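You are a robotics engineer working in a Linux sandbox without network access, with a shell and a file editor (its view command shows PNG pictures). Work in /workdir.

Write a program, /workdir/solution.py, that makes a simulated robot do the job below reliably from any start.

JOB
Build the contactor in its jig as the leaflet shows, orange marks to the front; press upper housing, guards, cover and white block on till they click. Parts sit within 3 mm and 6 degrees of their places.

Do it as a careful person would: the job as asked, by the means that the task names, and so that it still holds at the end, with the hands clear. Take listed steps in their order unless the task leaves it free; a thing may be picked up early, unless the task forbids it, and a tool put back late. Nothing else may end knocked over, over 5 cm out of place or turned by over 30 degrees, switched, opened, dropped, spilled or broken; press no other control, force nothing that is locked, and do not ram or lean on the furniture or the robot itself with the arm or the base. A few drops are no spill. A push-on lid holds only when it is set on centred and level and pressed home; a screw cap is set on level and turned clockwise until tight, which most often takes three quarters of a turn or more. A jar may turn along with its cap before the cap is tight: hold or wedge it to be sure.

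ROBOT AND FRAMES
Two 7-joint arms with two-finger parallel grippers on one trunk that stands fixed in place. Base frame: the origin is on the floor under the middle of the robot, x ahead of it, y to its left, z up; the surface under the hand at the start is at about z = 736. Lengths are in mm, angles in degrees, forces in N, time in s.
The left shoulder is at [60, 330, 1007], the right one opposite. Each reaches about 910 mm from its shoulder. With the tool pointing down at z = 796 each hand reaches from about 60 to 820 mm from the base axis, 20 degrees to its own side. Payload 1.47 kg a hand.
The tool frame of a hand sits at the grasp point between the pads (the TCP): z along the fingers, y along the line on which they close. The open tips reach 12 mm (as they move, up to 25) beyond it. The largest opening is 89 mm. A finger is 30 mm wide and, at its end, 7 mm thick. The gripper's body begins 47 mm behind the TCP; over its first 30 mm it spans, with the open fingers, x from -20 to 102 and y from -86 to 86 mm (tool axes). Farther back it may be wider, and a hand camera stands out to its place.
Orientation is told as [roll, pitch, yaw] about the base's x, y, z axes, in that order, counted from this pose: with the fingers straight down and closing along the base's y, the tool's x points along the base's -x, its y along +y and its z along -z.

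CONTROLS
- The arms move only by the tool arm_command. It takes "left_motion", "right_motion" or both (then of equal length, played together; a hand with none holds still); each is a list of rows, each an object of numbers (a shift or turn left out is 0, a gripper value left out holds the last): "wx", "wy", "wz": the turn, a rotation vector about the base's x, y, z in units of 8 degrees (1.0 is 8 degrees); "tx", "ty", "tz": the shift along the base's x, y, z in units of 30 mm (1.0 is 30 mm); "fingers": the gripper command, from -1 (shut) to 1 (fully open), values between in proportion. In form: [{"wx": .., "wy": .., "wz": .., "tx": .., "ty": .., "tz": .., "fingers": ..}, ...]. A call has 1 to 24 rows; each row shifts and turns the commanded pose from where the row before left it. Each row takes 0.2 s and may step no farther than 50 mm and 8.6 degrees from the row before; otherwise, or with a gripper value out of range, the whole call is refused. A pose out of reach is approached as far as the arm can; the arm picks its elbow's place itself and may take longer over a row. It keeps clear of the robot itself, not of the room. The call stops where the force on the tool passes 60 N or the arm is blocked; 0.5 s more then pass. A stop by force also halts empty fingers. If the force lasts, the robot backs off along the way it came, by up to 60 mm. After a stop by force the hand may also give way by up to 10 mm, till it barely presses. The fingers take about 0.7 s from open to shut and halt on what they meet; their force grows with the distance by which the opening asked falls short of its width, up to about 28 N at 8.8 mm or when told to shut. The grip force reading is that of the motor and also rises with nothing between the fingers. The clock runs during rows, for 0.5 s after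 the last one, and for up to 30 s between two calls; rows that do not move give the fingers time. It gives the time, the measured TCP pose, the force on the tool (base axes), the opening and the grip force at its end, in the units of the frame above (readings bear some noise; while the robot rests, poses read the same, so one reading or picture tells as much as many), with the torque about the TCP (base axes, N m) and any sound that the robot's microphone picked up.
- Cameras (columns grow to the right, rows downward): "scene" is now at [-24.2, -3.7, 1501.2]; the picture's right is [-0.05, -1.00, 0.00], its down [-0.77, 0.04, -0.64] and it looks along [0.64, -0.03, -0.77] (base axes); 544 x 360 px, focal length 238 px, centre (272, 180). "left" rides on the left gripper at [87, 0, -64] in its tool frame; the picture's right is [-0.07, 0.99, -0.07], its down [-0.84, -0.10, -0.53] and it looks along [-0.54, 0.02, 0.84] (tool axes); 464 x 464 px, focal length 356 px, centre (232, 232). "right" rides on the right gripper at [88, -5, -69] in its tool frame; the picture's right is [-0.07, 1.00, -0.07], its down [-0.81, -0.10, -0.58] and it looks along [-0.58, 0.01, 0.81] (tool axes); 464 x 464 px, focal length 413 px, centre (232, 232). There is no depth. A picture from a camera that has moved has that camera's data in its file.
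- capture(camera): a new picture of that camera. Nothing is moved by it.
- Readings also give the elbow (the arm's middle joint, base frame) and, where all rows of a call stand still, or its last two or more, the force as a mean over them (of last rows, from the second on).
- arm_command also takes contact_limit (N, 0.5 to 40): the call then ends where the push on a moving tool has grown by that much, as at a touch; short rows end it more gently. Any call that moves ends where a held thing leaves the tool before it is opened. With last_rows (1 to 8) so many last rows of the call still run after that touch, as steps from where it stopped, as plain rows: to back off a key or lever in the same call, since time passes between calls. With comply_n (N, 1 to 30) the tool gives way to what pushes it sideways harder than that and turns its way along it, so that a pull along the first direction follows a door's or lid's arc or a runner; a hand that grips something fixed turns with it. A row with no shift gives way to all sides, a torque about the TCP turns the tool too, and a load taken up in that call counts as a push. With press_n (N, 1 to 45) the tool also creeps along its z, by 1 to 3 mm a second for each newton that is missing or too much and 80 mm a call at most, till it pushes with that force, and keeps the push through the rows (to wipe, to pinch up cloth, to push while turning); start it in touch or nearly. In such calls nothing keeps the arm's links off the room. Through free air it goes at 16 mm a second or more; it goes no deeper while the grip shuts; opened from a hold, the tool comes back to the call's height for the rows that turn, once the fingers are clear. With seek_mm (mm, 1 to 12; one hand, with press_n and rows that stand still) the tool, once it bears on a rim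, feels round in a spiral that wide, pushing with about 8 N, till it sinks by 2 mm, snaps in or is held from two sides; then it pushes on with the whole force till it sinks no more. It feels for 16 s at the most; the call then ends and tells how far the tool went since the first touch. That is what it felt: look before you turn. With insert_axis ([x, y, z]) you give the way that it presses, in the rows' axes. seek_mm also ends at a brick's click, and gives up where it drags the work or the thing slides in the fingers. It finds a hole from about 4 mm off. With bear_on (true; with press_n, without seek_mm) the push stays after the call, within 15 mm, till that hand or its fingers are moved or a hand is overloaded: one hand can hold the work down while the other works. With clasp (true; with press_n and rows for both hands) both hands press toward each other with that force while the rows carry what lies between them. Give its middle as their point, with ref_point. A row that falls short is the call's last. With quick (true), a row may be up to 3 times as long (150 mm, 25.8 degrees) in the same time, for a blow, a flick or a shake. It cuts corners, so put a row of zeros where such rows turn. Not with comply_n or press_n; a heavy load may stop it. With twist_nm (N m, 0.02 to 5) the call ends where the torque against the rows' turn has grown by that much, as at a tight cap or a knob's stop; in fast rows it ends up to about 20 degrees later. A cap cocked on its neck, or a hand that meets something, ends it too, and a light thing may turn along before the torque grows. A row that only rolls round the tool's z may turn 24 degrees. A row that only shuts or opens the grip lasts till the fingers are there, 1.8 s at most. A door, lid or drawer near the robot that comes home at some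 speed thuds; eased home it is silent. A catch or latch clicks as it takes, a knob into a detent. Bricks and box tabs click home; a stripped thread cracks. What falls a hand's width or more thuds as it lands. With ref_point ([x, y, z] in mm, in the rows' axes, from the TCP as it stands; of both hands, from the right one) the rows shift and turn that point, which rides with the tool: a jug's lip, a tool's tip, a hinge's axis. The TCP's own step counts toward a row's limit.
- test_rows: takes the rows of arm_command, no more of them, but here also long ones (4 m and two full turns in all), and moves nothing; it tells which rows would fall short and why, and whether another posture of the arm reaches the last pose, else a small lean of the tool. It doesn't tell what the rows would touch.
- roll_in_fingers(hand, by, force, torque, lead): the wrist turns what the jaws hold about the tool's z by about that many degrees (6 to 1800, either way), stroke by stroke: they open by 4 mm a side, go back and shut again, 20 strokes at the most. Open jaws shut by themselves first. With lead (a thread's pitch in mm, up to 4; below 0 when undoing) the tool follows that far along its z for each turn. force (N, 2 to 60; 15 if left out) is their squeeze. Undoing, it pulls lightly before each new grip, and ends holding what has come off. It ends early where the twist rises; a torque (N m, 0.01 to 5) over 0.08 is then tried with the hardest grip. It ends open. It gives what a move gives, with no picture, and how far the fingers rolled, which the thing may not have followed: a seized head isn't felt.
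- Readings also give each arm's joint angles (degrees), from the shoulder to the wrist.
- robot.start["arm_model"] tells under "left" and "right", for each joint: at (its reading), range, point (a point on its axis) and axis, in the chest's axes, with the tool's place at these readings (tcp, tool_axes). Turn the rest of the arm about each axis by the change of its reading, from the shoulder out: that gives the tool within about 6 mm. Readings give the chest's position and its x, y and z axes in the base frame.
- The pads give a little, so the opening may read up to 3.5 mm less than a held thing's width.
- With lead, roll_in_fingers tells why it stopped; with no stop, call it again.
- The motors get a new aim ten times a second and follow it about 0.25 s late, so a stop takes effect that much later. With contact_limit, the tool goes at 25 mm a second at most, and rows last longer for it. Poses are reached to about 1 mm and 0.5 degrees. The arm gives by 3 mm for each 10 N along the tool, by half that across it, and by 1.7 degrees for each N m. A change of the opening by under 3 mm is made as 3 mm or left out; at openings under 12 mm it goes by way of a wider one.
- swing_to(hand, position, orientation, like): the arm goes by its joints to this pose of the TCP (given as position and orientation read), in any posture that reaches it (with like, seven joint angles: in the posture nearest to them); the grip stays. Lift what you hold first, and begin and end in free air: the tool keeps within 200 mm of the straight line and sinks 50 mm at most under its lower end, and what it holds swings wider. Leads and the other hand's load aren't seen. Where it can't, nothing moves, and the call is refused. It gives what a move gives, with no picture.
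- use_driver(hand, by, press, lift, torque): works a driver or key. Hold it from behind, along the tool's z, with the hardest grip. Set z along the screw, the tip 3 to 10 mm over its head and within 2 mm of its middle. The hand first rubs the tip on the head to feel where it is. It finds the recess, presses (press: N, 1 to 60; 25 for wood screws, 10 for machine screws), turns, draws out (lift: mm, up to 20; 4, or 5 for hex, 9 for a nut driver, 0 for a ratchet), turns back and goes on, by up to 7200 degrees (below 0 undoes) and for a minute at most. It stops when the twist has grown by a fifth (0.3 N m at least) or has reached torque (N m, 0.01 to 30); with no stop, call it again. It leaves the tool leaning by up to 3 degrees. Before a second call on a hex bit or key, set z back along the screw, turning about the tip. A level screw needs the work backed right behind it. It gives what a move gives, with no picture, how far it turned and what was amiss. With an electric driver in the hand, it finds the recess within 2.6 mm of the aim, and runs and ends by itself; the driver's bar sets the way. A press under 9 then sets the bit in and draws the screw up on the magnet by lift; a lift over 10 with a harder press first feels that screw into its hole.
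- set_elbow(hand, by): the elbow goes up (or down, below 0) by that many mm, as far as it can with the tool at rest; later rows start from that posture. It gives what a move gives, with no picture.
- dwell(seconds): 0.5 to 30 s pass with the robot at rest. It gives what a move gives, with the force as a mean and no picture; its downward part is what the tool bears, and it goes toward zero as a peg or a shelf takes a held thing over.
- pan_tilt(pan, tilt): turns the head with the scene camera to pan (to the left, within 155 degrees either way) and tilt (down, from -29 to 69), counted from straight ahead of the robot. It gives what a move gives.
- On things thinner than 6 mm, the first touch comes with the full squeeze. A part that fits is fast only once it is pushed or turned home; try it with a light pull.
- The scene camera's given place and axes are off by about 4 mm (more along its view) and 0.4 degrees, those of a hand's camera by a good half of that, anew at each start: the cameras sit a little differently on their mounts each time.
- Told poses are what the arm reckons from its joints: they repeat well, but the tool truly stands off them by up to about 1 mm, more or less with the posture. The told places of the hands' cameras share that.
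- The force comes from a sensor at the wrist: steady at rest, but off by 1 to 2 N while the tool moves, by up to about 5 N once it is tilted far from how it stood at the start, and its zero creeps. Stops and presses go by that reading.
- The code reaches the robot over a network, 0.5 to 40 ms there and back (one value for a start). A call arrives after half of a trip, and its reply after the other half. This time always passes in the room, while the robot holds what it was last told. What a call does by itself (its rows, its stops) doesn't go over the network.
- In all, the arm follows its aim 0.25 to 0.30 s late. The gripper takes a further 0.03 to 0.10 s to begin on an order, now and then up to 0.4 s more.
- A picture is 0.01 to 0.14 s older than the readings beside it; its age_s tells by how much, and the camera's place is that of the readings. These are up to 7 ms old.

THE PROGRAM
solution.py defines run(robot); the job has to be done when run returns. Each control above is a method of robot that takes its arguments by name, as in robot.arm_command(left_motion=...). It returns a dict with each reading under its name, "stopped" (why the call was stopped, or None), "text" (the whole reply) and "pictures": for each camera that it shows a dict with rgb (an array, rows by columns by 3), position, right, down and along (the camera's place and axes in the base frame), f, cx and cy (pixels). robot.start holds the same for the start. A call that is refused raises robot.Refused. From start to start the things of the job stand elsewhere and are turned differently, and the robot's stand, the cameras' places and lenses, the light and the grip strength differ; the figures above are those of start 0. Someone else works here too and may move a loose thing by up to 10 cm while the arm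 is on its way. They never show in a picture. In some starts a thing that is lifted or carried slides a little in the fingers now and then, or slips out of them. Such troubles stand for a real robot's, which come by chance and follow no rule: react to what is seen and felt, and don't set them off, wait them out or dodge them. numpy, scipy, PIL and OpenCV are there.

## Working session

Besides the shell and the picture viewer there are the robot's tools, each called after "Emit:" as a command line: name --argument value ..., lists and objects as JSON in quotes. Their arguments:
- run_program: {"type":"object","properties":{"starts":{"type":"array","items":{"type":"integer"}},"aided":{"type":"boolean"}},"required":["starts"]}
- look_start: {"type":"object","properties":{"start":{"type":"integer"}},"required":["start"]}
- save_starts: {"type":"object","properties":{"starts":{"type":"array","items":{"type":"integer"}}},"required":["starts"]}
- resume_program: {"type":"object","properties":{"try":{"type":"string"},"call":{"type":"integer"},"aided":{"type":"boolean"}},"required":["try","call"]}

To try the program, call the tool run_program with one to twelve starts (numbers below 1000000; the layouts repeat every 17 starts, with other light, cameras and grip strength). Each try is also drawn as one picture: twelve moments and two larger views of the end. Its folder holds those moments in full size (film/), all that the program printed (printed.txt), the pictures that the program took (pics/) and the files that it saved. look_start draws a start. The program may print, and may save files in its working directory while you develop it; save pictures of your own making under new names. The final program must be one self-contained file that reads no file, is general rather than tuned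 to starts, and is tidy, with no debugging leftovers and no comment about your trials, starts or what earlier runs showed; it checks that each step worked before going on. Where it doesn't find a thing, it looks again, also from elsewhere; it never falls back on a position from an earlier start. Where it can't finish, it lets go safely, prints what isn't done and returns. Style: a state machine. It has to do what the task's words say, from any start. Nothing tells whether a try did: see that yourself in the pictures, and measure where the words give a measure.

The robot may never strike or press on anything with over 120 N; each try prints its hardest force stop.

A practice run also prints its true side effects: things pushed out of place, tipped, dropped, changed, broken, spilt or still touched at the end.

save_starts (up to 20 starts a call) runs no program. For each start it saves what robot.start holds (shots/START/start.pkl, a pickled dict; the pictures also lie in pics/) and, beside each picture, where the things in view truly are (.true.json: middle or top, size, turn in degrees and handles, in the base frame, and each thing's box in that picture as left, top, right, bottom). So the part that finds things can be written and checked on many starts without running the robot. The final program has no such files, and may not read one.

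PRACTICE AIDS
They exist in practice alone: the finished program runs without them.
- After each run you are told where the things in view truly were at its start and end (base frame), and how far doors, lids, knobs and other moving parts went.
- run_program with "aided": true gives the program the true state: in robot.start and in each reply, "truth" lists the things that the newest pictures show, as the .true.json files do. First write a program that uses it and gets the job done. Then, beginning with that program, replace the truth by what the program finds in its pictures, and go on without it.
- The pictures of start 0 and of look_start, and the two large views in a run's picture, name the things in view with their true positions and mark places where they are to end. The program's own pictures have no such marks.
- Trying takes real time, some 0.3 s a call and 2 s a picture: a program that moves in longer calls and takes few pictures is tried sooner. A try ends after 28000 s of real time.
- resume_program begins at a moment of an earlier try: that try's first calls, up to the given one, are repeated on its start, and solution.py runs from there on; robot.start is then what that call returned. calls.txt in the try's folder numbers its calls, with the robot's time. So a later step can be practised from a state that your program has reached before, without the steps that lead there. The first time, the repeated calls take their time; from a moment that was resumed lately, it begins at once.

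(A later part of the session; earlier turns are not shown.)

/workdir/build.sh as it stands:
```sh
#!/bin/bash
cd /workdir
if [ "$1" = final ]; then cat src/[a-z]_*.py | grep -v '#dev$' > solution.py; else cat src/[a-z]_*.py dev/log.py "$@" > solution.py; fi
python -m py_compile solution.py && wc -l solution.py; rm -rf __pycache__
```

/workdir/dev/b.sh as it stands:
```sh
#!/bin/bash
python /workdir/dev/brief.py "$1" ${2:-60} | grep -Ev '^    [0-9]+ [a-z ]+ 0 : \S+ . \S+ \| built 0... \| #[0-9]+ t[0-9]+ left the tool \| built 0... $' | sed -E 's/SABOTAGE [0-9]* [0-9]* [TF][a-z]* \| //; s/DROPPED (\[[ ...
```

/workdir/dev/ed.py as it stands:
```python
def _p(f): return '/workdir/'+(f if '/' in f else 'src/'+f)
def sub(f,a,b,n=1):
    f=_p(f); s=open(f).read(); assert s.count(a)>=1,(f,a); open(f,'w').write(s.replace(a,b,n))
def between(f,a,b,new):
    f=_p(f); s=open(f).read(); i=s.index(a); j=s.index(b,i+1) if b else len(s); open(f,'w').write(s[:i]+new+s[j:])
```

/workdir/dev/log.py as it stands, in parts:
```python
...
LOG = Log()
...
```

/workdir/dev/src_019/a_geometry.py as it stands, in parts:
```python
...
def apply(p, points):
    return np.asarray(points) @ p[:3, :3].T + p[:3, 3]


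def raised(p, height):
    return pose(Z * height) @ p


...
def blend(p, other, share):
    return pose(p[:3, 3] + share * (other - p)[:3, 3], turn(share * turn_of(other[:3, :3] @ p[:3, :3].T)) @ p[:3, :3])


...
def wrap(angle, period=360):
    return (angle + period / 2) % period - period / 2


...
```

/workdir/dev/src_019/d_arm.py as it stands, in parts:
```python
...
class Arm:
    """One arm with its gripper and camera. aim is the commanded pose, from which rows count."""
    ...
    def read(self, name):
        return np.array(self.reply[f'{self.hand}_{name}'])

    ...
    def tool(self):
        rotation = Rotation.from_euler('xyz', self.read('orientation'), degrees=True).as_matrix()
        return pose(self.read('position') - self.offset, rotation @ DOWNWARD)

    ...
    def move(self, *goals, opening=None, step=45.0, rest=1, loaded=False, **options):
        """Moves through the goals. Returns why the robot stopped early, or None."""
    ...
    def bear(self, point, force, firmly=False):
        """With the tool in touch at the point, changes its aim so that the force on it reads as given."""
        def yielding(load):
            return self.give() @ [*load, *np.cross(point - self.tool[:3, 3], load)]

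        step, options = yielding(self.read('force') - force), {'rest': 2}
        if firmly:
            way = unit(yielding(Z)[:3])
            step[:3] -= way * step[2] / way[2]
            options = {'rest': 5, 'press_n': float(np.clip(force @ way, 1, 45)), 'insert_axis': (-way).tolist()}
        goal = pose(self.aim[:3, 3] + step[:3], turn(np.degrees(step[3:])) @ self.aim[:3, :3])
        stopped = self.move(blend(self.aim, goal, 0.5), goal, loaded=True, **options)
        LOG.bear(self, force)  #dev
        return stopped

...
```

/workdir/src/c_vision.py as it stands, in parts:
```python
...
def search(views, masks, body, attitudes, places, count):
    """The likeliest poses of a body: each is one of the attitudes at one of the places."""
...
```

Emit:
run_program --starts '[1001,1004,1005,1007,1012,1013,1014,1015,1016]' --aided true

```text
start 1001: the program ran to its end; ended at 773 s after 412 calls; force stops 0; side effects: none; picture: runs/022_start1001/film.png
truly, at the start (base frame, mm): lower housing middle [579.0, -292.0, 763.0], turned 131.0 degrees; laminated core middle [487.0, -310.0, 765.0], turned 53.0 degrees; contactor coil middle [522.0, -357.0, 764.0], turned -86.0 degrees; return spring middle [541.0, -427.0, 774.0], turned -157.0 degrees; return spring middle [570.0, -445.0, 774.0], turned 102.0 degrees; armature middle [644.0, -375.0, 769.0], turned -151.0 degrees; contact bridge middle [652.0, 296.0, 757.0], turned -38.0 degrees; contact bridge middle [613.0, 273.0, 757.0], turned -175.0 degrees; contact bridge middle [579.0, 261.0, 757.0], turned -124.0 degrees; upper housing middle [678.0, 166.0, 777.0], turned -156.0 degrees; terminal guard middle [526.0, 214.0, 762.0], turned 165.0 degrees; terminal guard middle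 [531.0, 154.0, 762.0], turned 31.0 degrees; arc cover middle [570.0, 116.0, 769.0], turned 41.0 degrees; auxiliary block middle [629.0, 210.0, 762.0], turned 12.0 degrees; magnet parts tray middle [564.0, -358.0, 755.0], turned -61.0 degrees; top parts tray middle [600.0, 183.0, 752.0], turned -150.0 degrees
truly, at the end (base frame, mm): lower housing middle [621.0, -102.0, 769.0], turned -100.0 degrees; upper housing middle [621.0, -102.0, 799.0], turned -100.0 degrees; terminal guard middle [644.0, -106.0, 830.0], turned 80.0 degrees; terminal guard middle [598.0, -98.0, 830.0], turned 80.0 degrees; arc cover middle [621.0, -102.0, 837.0], turned 80.0 degrees; auxiliary block middle [621.0, -102.0, 863.0], turned -100.0 degrees; magnet parts tray middle [564.0, -358.0, 755.0], turned -61.0 degrees

start 1004: the program ran to its end; ended at 832 s after 440 calls; force stops 0; side effects: none; picture: runs/022_start1004/film.png
truly, at the start (base frame, mm): lower housing middle [635.0, 379.0, 752.0], turned 96.0 degrees; laminated core middle [523.0, 442.0, 755.0], turned 0.0 degrees; contactor coil middle [534.0, 383.0, 754.0], turned 175.0 degrees; return spring middle [502.0, 318.0, 764.0], turned -106.0 degrees; return spring middle [518.0, 262.0, 764.0], turned 46.0 degrees; armature middle [630.0, 296.0, 759.0], turned 21.0 degrees; contact bridge middle [526.0, -61.0, 746.0], turned 156.0 degrees; contact bridge middle [555.0, -81.0, 746.0], turned -60.0 degrees; contact bridge middle [555.0, -122.0, 746.0], turned 23.0 degrees; upper housing middle [686.0, -38.0, 767.0], turned 111.0 degrees; terminal guard middle [607.0, -214.0, 751.0], turned 53.0 degrees; terminal guard middle [655.0, -183.0, 751.0], turned -112.0 degrees; arc cover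 middle [715.0, -155.0, 759.0], turned 101.0 degrees; auxiliary block middle [604.0, -99.0, 752.0], turned -25.0 degrees; top parts tray middle [639.0, -124.0, 741.0], turned -72.0 degrees; magnet parts tray middle [579.0, 350.0, 744.0], turned -97.0 degrees
truly, at the end (base frame, mm): lower housing middle [624.0, 112.0, 758.0], turned -85.0 degrees; upper housing middle [624.0, 112.0, 790.0], turned -85.0 degrees; terminal guard middle [648.0, 115.0, 822.0], turned 95.0 degrees; terminal guard middle [600.0, 110.0, 822.0], turned -85.0 degrees; arc cover middle [624.0, 112.0, 830.0], turned 95.0 degrees; auxiliary block middle [624.0, 112.0, 857.0], turned -85.0 degrees; magnet parts tray middle [579.0, 350.0, 744.0], turned -97.0 degrees

start 1005: the program ran to its end; ended at 857 s after 412 calls; force stops 0; side effects: none; picture: runs/022_start1005/film.png
truly, at the start (base frame, mm): lower housing middle [653.0, -327.0, 756.0], turned -95.0 degrees; laminated core middle [504.0, -342.0, 759.0], turned 62.0 degrees; contactor coil middle [540.0, -365.0, 758.0], turned 164.0 degrees; return spring middle [524.0, -462.0, 767.0], turned -36.0 degrees; return spring middle [561.0, -466.0, 767.0], turned -83.0 degrees; armature middle [674.0, -441.0, 763.0], turned 99.0 degrees; contact bridge middle [506.0, 203.0, 751.0], turned -57.0 degrees; contact bridge middle [496.0, 148.0, 751.0], turned -96.0 degrees; contact bridge middle [496.0, 111.0, 751.0], turned 86.0 degrees; upper housing middle [636.0, 148.0, 770.0], turned 109.0 degrees; terminal guard middle [516.0, 12.0, 755.0], turned 31.0 degrees; terminal guard middle [572.0, 39.0, 755.0], turned 89.0 degrees; arc cover middle [639.0, 17.0, 763.0], turned -90.0 degrees; auxiliary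 block middle [567.0, 128.0, 756.0], turned -163.0 degrees; magnet parts tray middle [592.0, -396.0, 748.0], turned -85.0 degrees; top parts tray middle [583.0, 95.0, 745.0], turned -90.0 degrees
truly, at the end (base frame, mm): lower housing middle [621.0, -162.0, 762.0], turned -94.0 degrees; upper housing middle [621.0, -162.0, 793.0], turned -94.0 degrees; terminal guard middle [645.0, -164.0, 824.0], turned -95.0 degrees; terminal guard middle [598.0, -160.0, 824.0], turned 86.0 degrees; arc cover middle [621.0, -162.0, 832.0], turned 86.0 degrees; auxiliary block middle [621.0, -162.0, 858.0], turned 86.0 degrees; magnet parts tray middle [591.0, -396.0, 748.0], turned -85.0 degrees

start 1007: the program ran to its end; ended at 975 s after 512 calls; force stops 0; side effects: none; picture: runs/022_start1007/film.png
truly, at the start (base frame, mm): lower housing middle [663.0, 313.0, 750.0], turned -100.0 degrees; laminated core middle [553.0, 334.0, 753.0], turned 115.0 degrees; contactor coil middle [576.0, 252.0, 752.0], turned 56.0 degrees; return spring middle [576.0, 205.0, 762.0], turned -69.0 degrees; return spring middle [586.0, 181.0, 762.0], turned 159.0 degrees; armature middle [698.0, 192.0, 757.0], turned -88.0 degrees; contact bridge middle [548.0, -139.0, 745.0], turned 175.0 degrees; contact bridge middle [548.0, -200.0, 745.0], turned 135.0 degrees; contact bridge middle [584.0, -251.0, 745.0], turned 77.0 degrees; upper housing middle [681.0, -143.0, 765.0], turned 111.0 degrees; terminal guard middle [619.0, -316.0, 749.0], turned -10.0 degrees; terminal guard middle [638.0, -289.0, 749.0], turned -10.0 degrees; arc cover middle [732.0, -258.0, 757.0], turned -48.0 degrees; auxiliary block middle [614.0, -155.0, 750.0], turned -79.0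 degrees; top parts tray middle [646.0, -224.0, 739.0], turned -71.0 degrees; magnet parts tray middle [630.0, 261.0, 742.0], turned -85.0 degrees
truly, at the end (base frame, mm): lower housing middle [643.0, 12.0, 756.0], turned -81.0 degrees; laminated core middle [643.0, 12.0, 763.0], turned 99.0 degrees; contactor coil middle [644.0, 11.0, 772.0], turned 99.0 degrees; return spring middle [638.0, 47.0, 772.0], turned 101.0 degrees; return spring middle [649.0, -24.0, 772.0], turned 54.0 degrees; armature middle [643.0, 11.0, 800.0], turned -81.0 degrees; contact bridge middle [643.0, 11.0, 816.0], turned 99.0 degrees; contact bridge middle [647.0, -12.0, 816.0], turned 98.0 degrees; upper housing middle [643.0, 12.0, 787.0], turned -81.0 degrees; terminal guard middle [620.0, 8.0, 819.0], turned 99.0 degrees; arc cover middle [643.0, 12.0, 827.0], turned -81.0 degrees; auxiliary block middle [643.0, 12.0, 853.0], turned 99.0 degrees

start 1012: the program ran to its end; ended at 675 s after 372 calls; force stops 0; side effects: none; picture: runs/022_start1012/film.png
truly, at the start (base frame, mm): lower housing middle [622.0, -207.0, 749.0], turned 108.0 degrees; laminated core middle [545.0, -214.0, 751.0], turned 143.0 degrees; contactor coil middle [541.0, -302.0, 750.0], turned -82.0 degrees; return spring middle [581.0, -325.0, 760.0], turned 150.0 degrees; return spring middle [593.0, -373.0, 760.0], turned -157.0 degrees; armature middle [673.0, -352.0, 755.0], turned -87.0 degrees; contact bridge middle [404.0, 305.0, 743.0], turned 134.0 degrees; contact bridge middle [441.0, 280.0, 743.0], turned -43.0 degrees; contact bridge middle [424.0, 245.0, 743.0], turned 43.0 degrees; upper housing middle [545.0, 325.0, 762.0], turned -64.0 degrees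; terminal guard middle [451.0, 183.0, 748.0], turned -37.0 degrees; terminal guard middle [520.0, 194.0, 748.0], turned -71.0 degrees; arc cover middle [585.0, 217.0, 755.0], turned -88.0 degrees; auxiliary block middle [491.0, 282.0, 748.0], turned 18.0 degrees; top parts tray middle [512.0, 249.0, 738.0], turned -79.0 degrees; magnet parts tray middle [609.0, -286.0, 740.0], turned -73.0 degrees
truly, at the end (base frame, mm): lower housing middle [603.0, -46.0, 754.0], turned -88.0 degrees; upper housing middle [603.0, -46.0, 784.0], turned -88.0 degrees; terminal guard middle [626.0, -45.0, 816.0], turned 93.0 degrees; terminal guard middle [580.0, -47.0, 816.0], turned -88.0 degrees; arc cover middle [603.0, -46.0, 823.0], turned -88.0 degrees; auxiliary block middle [603.0, -46.0, 849.0], turned -88.0 degrees

start 1013: the program ran to its end; ended at 716 s after 401 calls; force stops 0; side effects: none; picture: runs/022_start1013/film.png
truly, at the start (base frame, mm): lower housing middle [666.0, 369.0, 751.0], turned -69.0 degrees; laminated core middle [545.0, 371.0, 754.0], turned -74.0 degrees; contactor coil middle [578.0, 288.0, 753.0], turned 38.0 degrees; return spring middle [596.0, 254.0, 763.0], turned 58.0 degrees; return spring middle [566.0, 222.0, 763.0], turned 0.0 degrees; armature middle [715.0, 245.0, 758.0], turned -35.0 degrees; contact bridge middle [558.0, -122.0, 746.0], turned 167.0 degrees; contact bridge middle [570.0, -171.0, 746.0], turned 53.0 degrees; contact bridge middle [555.0, -223.0, 746.0], turned 27.0 degrees; upper housing middle [714.0, -164.0, 766.0], turned -92.0 degrees; terminal guard middle [587.0, -299.0, 751.0], turned -123.0 degrees; terminal guard middle [633.0, -296.0, 751.0], turned 91.0 degrees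; arc cover middle [699.0, -303.0, 758.0], turned -39.0 degrees; auxiliary block middle [641.0, -183.0, 751.0], turned 48.0 degrees; top parts tray middle [649.0, -236.0, 741.0], turned -89.0 degrees; magnet parts tray middle [633.0, 311.0, 743.0], turned -75.0 degrees
truly, at the end (base frame, mm): lower housing middle [609.0, 51.0, 757.0], turned -80.0 degrees; laminated core middle [609.0, 51.0, 764.0], turned -81.0 degrees; contactor coil middle [609.0, 51.0, 772.0], turned -81.0 degrees; return spring middle [603.0, 86.0, 772.0], turned 106.0 degrees; return spring middle [615.0, 15.0, 772.0], turned 40.0 degrees; armature middle [609.0, 51.0, 801.0], turned -81.0 degrees; contact bridge middle [606.0, 74.0, 816.0], turned 99.0 degrees; upper housing middle [609.0, 51.0, 788.0], turned -80.0 degrees; terminal guard middle [586.0, 47.0, 820.0], turned 99.0 degrees; arc cover middle [609.0, 51.0, 827.0], turned -80.0 degrees; auxiliary block middle [609.0, 51.0, 854.0], turned 99.0 degrees

start 1014: the program ran to its end; ended at 737 s after 415 calls; force stops 0; side effects: none; picture: runs/022_start1014/film.png
truly, at the start (base frame, mm): lower housing middle [599.0, -277.0, 761.0], turned -81.0 degrees; laminated core middle [704.0, -320.0, 764.0], turned 126.0 degrees; contactor coil middle [681.0, -247.0, 763.0], turned 98.0 degrees; return spring middle [689.0, -205.0, 772.0], turned -154.0 degrees; return spring middle [674.0, -158.0, 772.0], turned -116.0 degrees; armature middle [563.0, -195.0, 768.0], turned -135.0 degrees; upper housing middle [540.0, 253.0, 775.0], turned -79.0 degrees; terminal guard middle [589.0, 413.0, 761.0], turned -65.0 degrees; terminal guard middle [573.0, 377.0, 761.0], turned -51.0 degrees; arc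 cover middle [493.0, 348.0, 767.0], turned -49.0 degrees; auxiliary block middle [605.0, 284.0, 761.0], turned -116.0 degrees; magnet parts tray middle [639.0, -238.0, 754.0], turned 95.0 degrees; leaflet middle [911.0, -43.0, 889.0], turned -72.0 degrees
truly, at the end (base frame, mm): lower housing middle [643.0, 35.0, 767.0], turned -79.0 degrees; upper housing middle [643.0, 35.0, 796.0], turned -79.0 degrees; terminal guard middle [665.0, 39.0, 826.0], turned -79.0 degrees; terminal guard middle [621.0, 30.0, 826.0], turned -79.0 degrees; arc cover middle [643.0, 35.0, 833.0], turned -79.0 degrees; auxiliary block middle [643.0, 35.0, 858.0], turned -79.0 degrees; top parts tray middle [582.0, 315.0, 751.0], turned 115.0 degrees

start 1015: the program ran to its end; ended at 668 s after 375 calls; force stops 0; side effects: none; picture: runs/022_start1015/film.png
truly, at the start (base frame, mm): lower housing middle [575.0, -296.0, 765.0], turned -103.0 degrees; laminated core middle [683.0, -357.0, 768.0], turned -179.0 degrees; contactor coil middle [677.0, -264.0, 767.0], turned -99.0 degrees; return spring middle [701.0, -213.0, 776.0], turned 146.0 degrees; return spring middle [694.0, -191.0, 776.0], turned 153.0 degrees; armature middle [596.0, -192.0, 772.0], turned 35.0 degrees; contact bridge middle [649.0, 225.0, 760.0], turned -51.0 degrees; contact bridge middle [677.0, 275.0, 760.0], turned -16.0 degrees; contact bridge middle [670.0, 312.0, 760.0], turned 148.0 degrees; upper housing middle [546.0, 236.0, 779.0], turned -78.0 degrees; terminal guard middle [645.0, 373.0, 764.0], turned -36.0 degrees; terminal guard middle [607.0, 360.0, 764.0], turned -19.0 degrees; arc cover middle [517.0, 367.0, 771.0], turned -66.0 degrees; auxiliary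 block middle [602.0, 269.0, 765.0], turned -83.0 degrees; top parts tray middle [592.0, 303.0, 754.0], turned 102.0 degrees; magnet parts tray middle [644.0, -249.0, 757.0], turned 74.0 degrees
truly, at the end (base frame, mm): lower housing middle [590.0, 21.0, 771.0], turned -85.0 degrees; upper housing middle [590.0, 21.0, 802.0], turned -85.0 degrees; terminal guard middle [567.0, 19.0, 833.0], turned -85.0 degrees; terminal guard middle [614.0, 23.0, 833.0], turned 95.0 degrees; arc cover middle [590.0, 21.0, 841.0], turned -85.0 degrees; auxiliary block middle [590.0, 21.0, 867.0], turned -85.0 degrees; top parts tray middle [592.0, 303.0, 754.0], turned 102.0 degrees

start 1016: the program ran to its end; ended at 830 s after 458 calls; force stops 0; side effects: none; picture: runs/022_start1016/film.png
truly, at the start (base frame, mm): lower housing middle [608.0, -267.0, 757.0], turned 68.0 degrees; laminated core middle [689.0, -323.0, 760.0], turned 154.0 degrees; contactor coil middle [698.0, -276.0, 759.0], turned -44.0 degrees; return spring middle [740.0, -222.0, 768.0], turned -138.0 degrees; return spring middle [753.0, -164.0, 768.0], turned 67.0 degrees; armature middle [626.0, -188.0, 764.0], turned 150.0 degrees; contact bridge middle [655.0, 149.0, 753.0], turned 156.0 degrees; upper housing middle [546.0, 168.0, 772.0], turned -53.0 degrees; terminal guard middle [641.0, 320.0, 757.0], turned 40.0 degrees; terminal guard middle [579.0, 300.0, 757.0], turned -85.0 degrees; arc cover middle [510.0, 279.0, 764.0], turned -54.0 degrees; auxiliary block middle [612.0, 214.0, 757.0], turned 137.0 degrees
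truly, at the end (base frame, mm): lower housing middle [676.0, 26.0, 763.0], turned -80.0 degrees; upper housing middle [676.0, 26.0, 793.0], turned -80.0 degrees; terminal guard middle [653.0, 22.0, 824.0], turned 101.0 degrees; terminal guard middle [698.0, 30.0, 824.0], turned -79.0 degrees; arc cover middle [676.0, 26.0, 831.0], turned -80.0 degrees; auxiliary block middle [676.0, 26.0, 857.0], turned 101.0 degrees
```

```bash
cd /workdir && dev/b.sh '022_*' 60 330
```

```text
## 022_start1001 cpu 88.32 snaps 5
    12 cover 0 : 3 l X5>5|built 0.80|#363 t689 left the tool|built 0.71 
## 022_start1004 cpu 91.53 snaps 5
    8 contact bridge 0 : 3 r y5>5|#240 t469 left the tool thud|D|g0.00|g0.61|ID0|3 r y5>5|built 0.67 
    10 guard 0 : 0.0 r X0>0|SLID 1 [-1 0 3] [0 0 0]|built 0.82|built 0.80 
    12 cover 0 : 3 r X5>5|built 0.77|#392 t749 left the tool|built 0.78 
## 022_start1005 cpu 159.16 snaps 5
   #3 t7 out of reach : #3 t7 out of reach|jig [621 -162 751] -94 97 1 1 [0 1 2]|survey 0.61 [636, 148, 770] err [-1 0 1] 0 tilt 0.00 0|survey 0.79 [639, 17, 763] err [-1 0 0] 0 tilt 0.00 0|survey 0.74 [516, 12, 755] err [-1 0 1] 0 tilt 0.00 0|survey 0.77 [572, 39, 755] err [0 0 1] 0 tilt 0.00 0|survey 0.71 [567, 128, 756] err [
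    0 lower housing 0 : 0.0 r y0>0|#51 t128 left the tool|D|g-0|g0.69|ID5|0.2 r y5>0|#75 t194 left the tool|D|g0.63|ID0|built 0.66 
    6 upper housing 0 : 2 l y20>20|built 0.55 [0 0 0] 0 tilt 0.26 0|#227 t505 left the tool|built 0.71 
## 022_start1007 cpu 120.81 snaps 5
    6 upper housing 0 : 0.0 r y0>0|#173 t318 left the tool|D|g0.50|ID0|0.0 r y0>0|align 0.18|SLID 1 [0 0 5.] [0 0 0]|built 0.82|built 0.85 
    8 contact bridge 0 : 2 r y0>0|#262 t510 left the tool|D|g0.01|g0.53|IDENT [625 -81 742] 115 tilt 179|3 r y0>0|built 0.72 
    9 contact bridge 0 : 80 r y15>15 S180|down|g0.49|ID180|47 r X30>60 S90|down|g0.49|ID90|12 r X25>65|built 0.71 
    11 guard 0 : 0.0 r X0>0|SLID 1 [-1 0 3.] [0 2 0]|built 0.81|built 0.81 
## 022_start1012 cpu 65.06 snaps 5
## 022_start1013 cpu 73.39 snaps 5
    1 core 0 : 0.0 l y0>0|SLID 1 [0 0 6.] [0 -1. 0]|built 0.70 
## 022_start1014 cpu 71.02 snaps 5
## 022_start1015 cpu 69.12 snaps 5
## 022_start1016 cpu 68.90 snaps 5
    0 lower housing 0 : 0.8 r y0>0|align 0.21|SLID 1 [-2. 0 9.] [0 0 0]|built 0.81 
    6 upper housing 0 : 0.0 l y0>0|built 0.81|#208 t404 left the tool|built 0.82|built 0.82|built 0.80|built 0.79|#260 t509 left the tool|built 0.80|#273 t535 left the tool|built 0.81 
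```

```bash
cd /workdir && awk '/===== 6/{p=1} /===== 7/{p=0} p' runs/022_start1016/log.txt | grep -E 'bear|top|built|insert|left the' | cut -c1-135 | awk 'NR<30 || NR>52'; python - <<'EOF'
import glob,re,collections
R=collections.defaultdict(list)
for f in sorted(glob.glob('runs/01[4-9]*/log.txt')+glob.glob('runs/02*/log.txt')):
    s=open(f).read()
    for part in re.split(r'===== ',s)[1:]:
        n=part.count('top after')
        if n: R[part.split()[0]].append((n,f[5:-8].replace('_start',':')))
for k,v in R.items(): print(k,len(v),[x for x in v if x[0]>1])
EOF
```

```text
    # bear 3.50 [ 0.3 -0.5 -0.5] [-0.01, -0.06, 0.0] [676.1  25.4 815.2] [-0.1 -0.1 -0. ] 
    # bear 6.50 [ 0.7  0.3 -0.3] [0.04, -0.1, 0.02] [676.   25.2 815.1] [-0.1 -0.   0. ] 
    # bear 8.50 [ 0.5 -0.3 -1.4] [-0.11, -0.07, 0.0] [675.9  25.2 815.1] [ 0.  -0.1  0. ] 
    # bear 8.50 [-0.1 -0.6  0.9] [-0.09, -0.02, 0.01] [676.   25.3 815.1] [-0.1 -0.1 -0. ] 
    # bear 8.50 [ 0.1  0.  -0.1] [-0.09, -0.04, 0.0] [676.   25.3 815.1] [ 0.  -0.1  0. ] 
insert 0 [-0.  -0.2  1.2]
built 0.81 upper housing [676.0, 25.0, 794.0] err [-0.6  0.1  0. ] 0.27 tilt 0.28 0
top [ 0.3  0.1 -0.4]
    #203 t394 l 7 ('press_n', 9.494907789643996) ('insert_axis', [-0.323920141493143, 0.16008207155768664, -0.9324427447842907]) [675. 
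    # bear 10.20 [ 1.5 -0.1 -0.5] [-0.04, -0.07, 0.01] [675.   25.5 838.7] [ 0.1 -0.1 -0. ] 
    #204 t396 l 7 ('press_n', 18.812029854556275) ('insert_axis', [-0.3248871953334778, 0.16022432750862464, -0.9320817964013435]) [674
    # bear 20.20 [ 2.2 -0.8 -1.6] [-0.11, -0.14, -0.02] [674.9  25.6 838.4] [ 0.2 -0.1 -0. ] 
    #205 t399 l 7 ('press_n', 28.127826487093497) ('insert_axis', [-0.32535690368008985, 0.16023810550883705, -0.9319155727696815]) [67
    # bear 30.20 [ 2.4 -1.2 -1.3] [-0.11, -0.13, 0.01] [674.3  25.9 838.4] [ 0.2 -0.2  0. ] 
    #206 t401 l 7 ('press_n', 35.53668738232344) ('insert_axis', [-0.32802048512939064, 0.16184451598175184, -0.9307034511497805]) [675
    # bear 38.20 [ -0.1  -0.5 -36.3] [0.0, -0.01, 0.0] [675.2  25.8 839.1] [ 0.1 -0.1  0. ] 
    #207 t403 l 7 ('press_n', 1.0) ('insert_axis', [-0.32613477999709295, 0.16062205144662842, -0.9315775125373756]) [675.1  25.3 839.4
    # bear 0.20 [-0.1 -0.1  0.3] [-0.01, -0.01, 0.0] [675.1  25.3 839.4] [0.2 0.  0. ] 
top after [-0.3  0.1 -0.1] clicked False
    #208 t404 l 4 [675.4  25.1 857. ] F [-0.2  0.   0.2] w 20.10 j [ 27  52  -1  58   1  70 -54] stopped in row 3 (left hand): the held
built 0.82 upper housing [676.0, 25.0, 794.0] err [-0.1 -0.1 -0. ] 0.35 tilt 0.31 0
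top [ 0.4  0.6 -0.4]
    #216 t420 l 7 ('press_n', 9.510739045025357) ('insert_axis', [-0.3235165775406036, 0.16099659588207596, -0.9324253965711135]) [675.
    # bear 10.20 [ 1.8 -1.4 -0.7] [-0.04, -0.03, -0.01] [675.4  25.6 838.7] [ 0.1 -0.3 -0. ] 
    #217 t422 l 7 ('press_n', 18.812900787262688) ('insert_axis', [-0.32658039918035175, 0.16114113752777556, -0.9313317221417172]) [67
    # bear 20.20 [ 1.5  0.2 -1.2] [-0.02, -0.09, -0.01] [675.5  25.6 838.4] [ 0.1  0.  -0. ] 
    #218 t424 l 7 ('press_n', 28.150367620766005) ('insert_axis', [-0.32482779756805097, 0.16005622685796944, -0.9321313781710598]) [67
    # bear 30.20 [ 2.3 -1.4 -1.4] [-0.04, -0.16, 0.01] [675.3  26.1 838.3] [0. 0. 0.] 
    #219 t427 l 7 ('press_n', 35.587939076436456) ('insert_axis', [-0.3258378373397962, 0.1609695404478591, -0.9316214417915302]) [676.
    #244 t477 l 7 ('press_n', 28.088532799339596) ('insert_axis', [-0.32500712540906457, 0.16220597415728605, -0.9316971559369613]) [67
    # bear 30.20 [ 2.1 -2.  -1.3] [-0.1, -0.07, -0.03] [674.6  26.2 838.2] [ 0.1  0.1 -0. ] 
    #245 t480 l 7 ('press_n', 35.52823515444745) ('insert_axis', [-0.3259407257619649, 0.1624014535404307, -0.931336894564861]) [675.1 
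    # bear 38.20 [  0.4   0.  -36. ] [-0.06, -0.02, 0.0] [675.1  26.1 838.9] [ 0.2 -0.3  0. ] 
    #246 t482 l 7 ('press_n', 1.0) ('insert_axis', [-0.3246219830441315, 0.16180202224849807, -0.9319016438019584]) [676.   26.2 839.1]
    # bear 0.20 [-0.3  0.   0.3] [-0.08, 0.01, -0.01] [676.   26.2 839.1] [ 0.2 -0.1 -0. ] 
top after [ 0.7  0.3 -0.5] clicked False
built 0.79 upper housing [676.0, 26.0, 794.0] err [ 0.1 -0.1  0. ] 0.38 tilt 0.29 0
top [ 0.1  0.2 -0.5]
    #255 t499 l 7 ('press_n', 9.198679246138424) ('insert_axis', [-0.32301006080074796, 0.16192976736777054, -0.93243940878843]) [675.6
    # bear 9.90 [ 0.7 -0.1 -0.4] [-0.07, -0.03, 0.0] [675.6  26.3 838.8] [ 0.1  0.  -0. ] 
    #256 t501 l 7 ('press_n', 18.515151553729076) ('insert_axis', [-0.32410565985504136, 0.1620501018549341, -0.9320382426374647]) [675
    # bear 19.90 [ 2.2 -1.3 -1.5] [-0.08, -0.08, -0.03] [675.3  26.4 838.5] [0. 0. 0.] 
    #257 t504 l 7 ('press_n', 27.822087127218257) ('insert_axis', [-0.324890511603646, 0.1630034420977613, -0.9315986439095986]) [675.7
    # bear 29.90 [ 3.4 -1.2 -1.8] [-0.02, -0.19, -0.02] [675.7  26.7 837.7] [-0.1 -0.  -0. ] 
    #258 t506 l 7 ('press_n', 35.27653136629602) ('insert_axis', [-0.3249174966031086, 0.16271747267587594, -0.9316392244249619]) [676.
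    # bear 37.90 [  0.5  -0.3 -35.7] [-0.07, 0.04, 0.0] [676.5  26.7 839. ] [ 0.  -0.2 -0. ] 
    #259 t508 l 7 ('press_n', 1.0) ('insert_axis', [-0.3235735927805345, 0.1624573861261206, -0.9321522020293497]) [676.4  26.7 839.1] 
    # bear -0.10 [ 0.1 -0.2  0.6] [-0.06, 0.05, 0.0] [676.4  26.7 839.1] [ 0.1 -0.1 -0. ] 
top after [ 0.3  0.7 -0.4] clicked False
    #260 t509 l 4 [676.3  25.8 854.7] F [0.  0.5 0. ] w 19.50 j [ 23  52   6  58  -5  70 -51] stopped in row 3 (left hand): the held th
built 0.80 upper housing [676.0, 26.0, 794.0] err [-0.5  0.1  0.1] 0.38 tilt 0.35 0
top [ 0.5 -0.2 -0.5]
    #268 t525 l 7 ('press_n', 9.37270568376066) ('insert_axis', [-0.32227237921177837, 0.16140850707762716, -0.932784973849896]) [674.7
    # bear 10.10 [ 1.9 -1.2 -0.6] [-0.13, -0.04, 0.01] [674.7  26.2 838.8] [ 0.2 -0.3  0. ] 
    #269 t527 l 7 ('press_n', 18.676204340496895) ('insert_axis', [-0.3250203866606792, 0.16277189844915474, -0.9315938263697333]) [674
    # bear 20.10 [ 2.6 -1.  -1.4] [-0.13, -0.12, 0.0] [674.6  26.2 838.5] [ 0.  -0.1 -0. ] 
    #270 t529 l 7 ('press_n', 27.992126004135386) ('insert_axis', [-0.3248527582291736, 0.16309116152703726, -0.9315964568967939]) [674
    # bear 30.10 [ 2.6 -1.5 -0.9] [-0.15, -0.17, 0.02] [674.6  26.2 838. ] [ 0.  -0.2  0. ] 
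    #271 t532 l 7 ('press_n', 35.44183597455116) ('insert_axis', [-0.3252514135341899, 0.1627697533151931, -0.9315135669434571]) [674.5
    # bear 38.10 [ 3.7 -2.  -3.1] [-0.21, -0.19, -0.07] [674.5  26.3 836.4] [ 0.2 -0.2 -0. ] snap
    #272 t534 l 7 ('press_n', 1.0) ('insert_axis', [-0.32872007904720535, 0.1645967640719699, -0.9299736635454982]) [675.5  26.4 837.6]
    # bear 0.10 [-0.1  0.1  3.3] [-0.03, 0.01, 0.0] [675.5  26.4 837.6] [-0.  -0.3  0. ] 
top after [ 0.   0.2 -2. ] clicked True
    #273 t535 l 4 [675.1  26.7 849.3] F [-0.3  0.3  0.3] w 19.50 j [ 22  52   8  60  -7  68 -50] stopped in row 2 (left hand): the held
built 0.81 upper housing [676.0, 26.0, 793.0] err [-0.3 -0.2 -0.2] 0.38 tilt 0.24 0
6 52 [(3, '020:173'), (6, '022:1016')]
10 32 []
11 26 []
12 42 []
13 34 []
```

```bash
cd /workdir && grep -E '#(206|219|232|245|258|271) ' runs/022_start1016/log.txt | sed -E "s/\('insert_axis[^)]*\)//"; awk '/===== 6/{p=1} /===== 7/{p=0} p' runs/020_start173/log.txt | grep -E "press_n', [34]" | sed -E "s/\('insert_axis[^)]*\)//"; echo; cat runs/01[3-9]*/log.txt runs/02*/log.txt | grep press_n | sed -E "s/.*press_n', ([0-9]+)\..* j \[[^]]*\] ?/\1 /" | awk '{k=int($1/8)*8; $1=""; print k, substr($0,1,60)}' | sed -E 's/row [0-9]//' | sort -n | uniq -c
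```

```text
    #206 t401 l 7 ('press_n', 35.53668738232344)  [675.2  25.8 839.1] F [-0.1 -0.4  1.9] w 17.10 j [ 27  52  -1  60   1  68 -54] stopped in row 7 (left hand): the arm was blocked; the commanded pose is now the measured 
    #219 t427 l 7 ('press_n', 35.587939076436456)  [676.3  26.  839.1] F [-0.7  0.2  3.6] w 17.70 j [ 26  52   0  60   0  68 -54] stopped in row 7 (left hand): the arm was blocked; the commanded pose is now the measured 
    #232 t453 l 7 ('press_n', 35.4754235450911)  [677.3  27.4 839.2] F [0.2 0.2 2.7] w 16.10 j [ 26  52   0  60   0  68 -53] stopped in row 7 (left hand): the arm was blocked; the commanded pose is now the measured 
    #245 t480 l 7 ('press_n', 35.52823515444745)  [675.1  26.1 838.9] F [0.3 0.1 2.2] w 16.40 j [ 24  52   4  60  -3  67 -52] stopped in row 7 (left hand): the arm was blocked; the commanded pose is now the measured 
    #258 t506 l 7 ('press_n', 35.27653136629602)  [676.5  26.7 839. ] F [0.6 0.1 2.2] w 16.70 j [ 23  52   6  60  -5  68 -51] stopped in row 7 (left hand): the arm was blocked; the commanded pose is now the measured 
    #271 t532 l 7 ('press_n', 35.44183597455116)  [674.5  26.3 836.4] F [ 3.7 -1.7 35. ] w 21.70 j [ 22  53   8  60  -7  67 -50]  heard: snap
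    #291 t587 l 7 ('press_n', 35.630409567235155)  [638.6 -37.4 840.7] F [-0.8  0.8  2.5] w 16.50 j [ 35  52  -4  61   3  67 113] stopped in row 7 (left hand): the arm was blocked; the commanded pose is now the measured 
    #304 t614 l 7 ('press_n', 35.67635910573053)  [638.7 -37.4 840.9] F [-0.4  0.7  2.4] w 16.10 j [ 36  52  -6  61   5  68 112] stopped in row 7 (left hand): the arm was blocked; the commanded pose is now the measured 
    #317 t639 l 7 ('press_n', 35.56046847433709)  [638.8 -37.1 840. ] F [ 3.1 -1.5 36.7] w 17.60 j [ 36  52  -7  61   6  67 112] 
    #318 t641 l 7 ('press_n', 41.13343496796108)  [639.6 -37.5 839.9] F [-1.3  0.8  2.3] w 16.10 j [ 36  52  -7  60   6  68 112] stopped in row 7 (left hand): the arm was blocked; the commanded pose is now the measured  heard: snap

    192 0 
     27 0  stopped in  (left hand): the held thing left the tool;
     15 0  stopped in  (right hand): the held thing left the tool
    186 8 
     46 8  heard: snap
    114 16 
     72 16  heard: snap
     70 24 
     44 24  heard: snap
     26 32 
     37 32  heard: snap
     12 32  stopped in  (left hand): the arm was blocked; the comm
      2 40  heard: snap
     11 40  stopped in  (left hand): the arm was blocked; the comm
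      8 40  stopped in  (right hand): the arm was blocked; the com
```

```bash
cd /workdir && python - <<'EOF'
import glob,re,numpy as np
O=[]
for f in sorted(glob.glob('runs/01[3-9]*/log.txt')+glob.glob('runs/02*/log.txt')):
    k=None
    for l in open(f):
        if l.startswith('====='): k=l.split()[1]
        m=re.search(r"t\d+ ([lr]) 7 \('press_n', ([\d.]+)\).*\) \[([^]]*)\] F \[([^]]*)\] w (\S+) j \[[^]]*\](.*)",l)
        if m and float(m[2])>32:
            p=np.array(m[3].split(),float); d=np.hypot(p[0]-60,p[1]-(330 if m[1]=='l' else -330))
            r=re.search(r'row (\d)',m[6])
            O.append((round(float(m[2])*d/1000,1),'%s%s:%.0f%s%s'%(m[1],k,float(m[2]),'B'+r[1] if r else '','*' if 'snap' in m[6] else '')))
print(*['%s %s'%o for o in sorted(O)],sep=' | ')
EOF
grep -n -i -B1 -A3 'block' dev/*.md NOTES* 2>/dev/null | head
```

```text
19.1 r6:33 | 19.5 r6:33 | 19.5 r6:33* | 19.6 r6:33 | 19.9 r12:34* | 19.9 r12:34* | 19.9 r13:34* | 20.1 l6:33* | 20.2 l10:35 | 20.3 l6:34* | 20.4 l10:34* | 20.6 l13:34* | 20.6 l6:34 | 20.6 l6:34* | 21.0 l12:35 | 21.1 r6:34* | 21.2 l12:35* | 21.2 l13:35 | 21.3 l13:35* | 21.5 l12:35* | 21.5 l13:36* | 21.5 r13:36 | 21.6 l13:35 | 21.9 l11:35* | 21.9 l13:36 | 22.1 l11:35* | 22.1 r6:38* | 22.4 l6:35 | 22.6 r6:39* | 22.7 l6:35 | 22.7 r6:39* | 22.8 l12:36* | 22.9 r6:35 | 22.9 r6:35* | 23.1 l12:35* | 23.2 r6:35 | 23.2 r6:35* | 23.3 l10:40* | 23.4 l12:35* | 23.4 r13:35 | 23.5 l13:37 | 23.5 r13:36* | 23.7 r6:35 | 23.7 r6:36 | 23.8 l6:39B7* | 23.8 r13:35* | 23.9 r6:35 | 24.0 l12:35B7* | 24.0 l6:35 | 24.0 r12:36* | 24.1 l6:36 | 24.2 l12:40* | 24.2 l13:35* | 24.2 l13:36 | 24.2 l6:35B7 | 24.3 l13:36* | 24.3 l6:35* | 24.3 l6:36 | 24.3 r12:36* | 24.4 l13:36* | 24.4 l6:35B7 | 24.4 l6:36 | 24.4 l6:36B7 | 24.4 l6:36B7 | 24.4 l6:36B7 | 24.4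 l6:36B7 | 24.4 r13:36* | 24.5 l6:36B7 | 24.5 l6:36B7 | 24.5 l6:36B7* | 24.6 l13:41* | 24.6 r13:37 | 24.7 l13:36* | 24.7 l6:36B7* | 24.9 r13:41B7* | 25.1 l13:37 | 25.1 l13:41B7* | 25.3 l13:41B7* | 25.4 l6:36* | 25.7 l13:38* | 26.0 l6:40B7* | 26.4 l6:40B7* | 26.5 r6:40B7* | 26.9 r6:40B7* | 27.2 l13:42B7* | 27.2 r13:41B7* | 27.4 r6:41B7* | 27.4 r6:41B7* | 27.7 r6:41B7* | 27.8 l6:41B7* | 27.9 l6:41B7* | 28.1 l13:41B7* | 28.2 l6:41B7* | 28.2 l6:41B7* | 28.4 r13:43B7* | 29.1 l13:42B7*
NOTES.md-2-- src/[a-z]_*.py are concatenated into solution.py; dev/ holds experiments. run_program output is ~1.2k tokens a start.
NOTES.md:3:- Leaflet: lower housing, core, coil, 2 springs, armature, upper housing, 3 bridges, 2 guards, cover, aux block. Marks at model -y (truth yaw = my yaw).
NOTES.md-4-- layouts repeat exactly every 17; scale 0.93..1.0; tray floor = table+4; jig plate top = table+10; tray rims 12 (magnet) / 6 (top) over floor
NOTES.md-5-- commanded pose persists between calls; joints stick +-0.6 mm / 0.25 deg
NOTES.md-6-- build: ./build.sh (dev, with dev/log.py -> log.txt + kNNN_*.pkl per run), ./build.sh final (strips '#dev' lines). dev/show.py SIZE COLS DOTS 'run/k*align' -> view/a.png
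```

```bash
cd /workdir && cat > /tmp/x.py <<'EOF'


def run(robot):
    robot = LOG.wrap(robot)
    arm = Arm.__new__(Arm); arm.robot, arm.hand, arm.reply, arm.side = robot, 'left', robot.start, 1
    arm.shoulder = np.array([60, 330, 1007.0]); arm.offset = np.zeros(3); arm.aim = arm.tool; arm.clicks = 0
    point = apply(arm.tool, Z * 25)
    for load in (10, 20, 30, 38, 44, 48, 48, 48, 0):
        s = arm.bear(point, Z * load, firmly=True); d = arm.reply
        print(load, '%.1f' % d['time_s'], d.get('left_mean force'), arm.read('force'), arm.tool[:3, 3], arm.opening, (s or '')[:60], d.get('heard', ''))
    arm.move(raised(arm.tool, 22), step=8)
EOF
./build.sh /tmp/x.py; sed -n '200,204p' runs/022_start1016/calls.txt
```

```text
1913 solution.py
200 383.8 s capture
201 388.0 s arm_command
202 392.2 s arm_command
203 394.1 s arm_command
204 396.1 s arm_command
```

Emit:
resume_program --try "022_start1016" --call 202 --aided true

```text
start 1016: the program ran to its end; ended at 414 s after 10 calls; force stops 0; side effects: the hand isn't clear of ct upper; picture: runs/023_start1016/film.png
truly, at the start (base frame, mm): lower housing middle [608.0, -267.0, 757.0], turned 68.0 degrees; laminated core middle [689.0, -323.0, 760.0], turned 154.0 degrees; contactor coil middle [698.0, -276.0, 759.0], turned -44.0 degrees; return spring middle [740.0, -222.0, 768.0], turned -138.0 degrees; return spring middle [753.0, -164.0, 768.0], turned 67.0 degrees; armature middle [626.0, -188.0, 764.0], turned 150.0 degrees; contact bridge middle [655.0, 149.0, 753.0], turned 156.0 degrees; upper housing middle [546.0, 168.0, 772.0], turned -53.0 degrees; terminal guard middle [641.0, 320.0, 757.0], turned 40.0 degrees; terminal guard middle [579.0, 300.0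, 757.0], turned -85.0 degrees; arc cover middle [510.0, 279.0, 764.0], turned -54.0 degrees; auxiliary block middle [612.0, 214.0, 757.0], turned 137.0 degrees
truly, at the end (base frame, mm): lower housing middle [676.0, 26.0, 763.0], turned -80.0 degrees; armature middle [676.0, 26.0, 805.0], turned 100.0 degrees; upper housing middle [676.0, 26.0, 793.0], turned -80.0 degrees; terminal guard middle [641.0, 320.0, 757.0], turned 40.0 degrees; arc cover middle [510.0, 279.0, 764.0], turned -54.0 degrees; auxiliary block middle [612.0, 215.0, 757.0], turned 137.0 degrees; top parts tray middle [587.0, 249.0, 747.0], turned 102.0 degrees; magnet parts tray middle [669.0, -246.0, 749.0], turned 70.0 degrees; leaflet middle [1012.0, 38.0, 879.0], turned -88.0 degrees
10 394.1 [1.07, -0.07, 8.59] [1.3 0.  9.7] [674.9  25.5 838.8] 20.1  
20 396.1 [1.93, -1.07, 17.63] [ 2.3 -1.  18.6] [674.7  25.8 838.5] 20.5  
30 398.6 [3.05, -1.64, 27.5] [ 2.9 -1.4 28.4] [674.9  26.  838.3] 17.7  
38 401.1 [3.56, -1.42, 35.22] [ 0.5 -0.3  1.9] [675.4  26.  839.1] 16.7 stopped in row 7 (left hand): the arm was blocked; the comma 
44 403.6 [3.12, -1.42, 28.02] [-1.2  0.5  4. ] [675.9  25.9 839. ] 16.7 stopped in row 7 (left hand): the arm was blocked; the comma 
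48 404.8 [2.35, -0.97, 14.22] [-1.   0.2  2.4] [675.9  25.5 839.5] 20.1 stopped in row 4 (left hand): the held thing left the tool;  
48 407.9 [7.39, -2.55, 29.46] [-3.2  1.1  4.4] [677.6  26.  837.9] 13.3 stopped in row 7 (left hand): the arm was blocked; the comma snap
48 411.0 [7.48, -2.89, 30.7] [-1.8  0.6  3.4] [678.3  25.7 837.6] 21.1 stopped in row 7 (left hand): the arm was blocked; the comma 
0 413.0 [-0.79, -0.17, 1.51] [-0.4 -0.2  0.8] [679.2  25.4 838.7] 20.1
```

```bash
cd /workdir && cat > /tmp/e.py <<'EOF'
exec(open('/workdir/dev/ed.py').read())
sub('d_arm.py',"options = {'rest': 5, 'press_n'","options = {'rest': 8, 'press_n'")
sub('d_arm.py',"stopped = self.move(blend(self.aim, goal, 0.5), goal, loaded=True, **options)","stopped = self.move(blend(self.aim, goal, 0.5), goal, loaded=True, **options)")
EOF
python /tmp/e.py; sed -i 's/(10, 20, 30, 38, 44, 48, 48, 48, 0)/(10, 20, 32, 48, 0, 10, 20, 32, 48, 0)/' /tmp/x.py; ./build.sh /tmp/x.py
```

```text
1913 solution.py
```

Emit:
resume_program --try "022_start1016" --call 202 --aided true

```text
start 1016: the program ran to its end; ended at 418 s after 11 calls; force stops 0; side effects: the hand isn't clear of ct upper; picture: runs/024_start1016/film.png
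truly, at the start (base frame, mm): lower housing middle [608.0, -267.0, 757.0], turned 68.0 degrees; laminated core middle [689.0, -323.0, 760.0], turned 154.0 degrees; contactor coil middle [698.0, -276.0, 759.0], turned -44.0 degrees; return spring middle [740.0, -222.0, 768.0], turned -138.0 degrees; return spring middle [753.0, -164.0, 768.0], turned 67.0 degrees; armature middle [626.0, -188.0, 764.0], turned 150.0 degrees; contact bridge middle [655.0, 149.0, 753.0], turned 156.0 degrees; upper housing middle [546.0, 168.0, 772.0], turned -53.0 degrees; terminal guard middle [641.0, 320.0, 757.0], turned 40.0 degrees; terminal guard middle [579.0, 300.0, 757.0], turned -85.0 degrees; arc cover middle [510.0, 279.0, 764.0], turned -54.0 degrees; auxiliary block middle [612.0, 214.0, 757.0], turned 137.0 degrees
truly, at the end (base frame, mm): lower housing middle [676.0, 26.0, 763.0], turned -80.0 degrees; armature middle [676.0, 26.0, 805.0], turned 100.0 degrees; contact bridge middle [655.0, 149.0, 753.0], turned 156.0 degrees; contact bridge middle [664.0, 195.0, 753.0], turned 122.0 degrees; contact bridge middle [663.0, 242.0, 753.0], turned 135.0 degrees; upper housing middle [676.0, 26.0, 793.0], turned -80.0 degrees; terminal guard middle [579.0, 300.0, 757.0], turned -85.0 degrees; arc cover middle [510.0, 279.0, 764.0], turned -54.0 degrees; auxiliary block middle [612.0, 215.0, 757.0], turned 137.0 degrees; top parts tray middle [587.0, 249.0, 747.0], turned 102.0 degrees; magnet parts tray middle [669.0, -246.0, 749.0], turned 70.0 degrees; leaflet middle [1012.0, 38.0, 879.0], turned -88.0 degrees
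10 394.7 [1.26, -0.14, 8.93] [ 1.5 -0.1  9.7] [674.9  25.5 838.8] 20.1  
20 397.3 [2.11, -1.05, 17.99] [ 2.4 -1.  18.7] [674.7  25.7 838.5] 20.5  
32 400.4 [3.02, -1.36, 29.66] [ 3.  -1.2 30.9] [674.5  25.9 838.1] 18.9  
48 403.5 [4.19, -2.33, 44.29] [-1.9  0.7  3.7] [675.4  25.9 837.8] 17.7 stopped in row 10 (left hand): the arm was blocked; the comm snap
0 404.2 None [-0.2  0.2  1.4] [675.3  26.1 837.9] 20.5 stopped in row 1 (left hand): the held thing left the tool;  
10 406.8 [0.5, 0.21, 8.99] [0.2 0.3 9.5] [674.9  26.  837.5] 20.8  
20 410.0 [0.28, -1.32, 18.67] [ 1.2 -1.7 18.5] [673.4  25.9 837.5] 14.9  
32 412.6 [1.68, -0.91, 30.28] [ 1.5 -0.9 31.7] [673.5  26.1 837. ] 17.1  
48 415.7 [3.37, -0.96, 45.09] [-0.4  0.6  3.7] [674.4  26.5 837.8] 15.2 stopped in row 10 (left hand): the arm was blocked; the comm 
0 416.6 None [0.5 0.  1.5] [674.4  26.7 837.8] 20.1 stopped in row 2 (left hand): the held thing left the tool;
```

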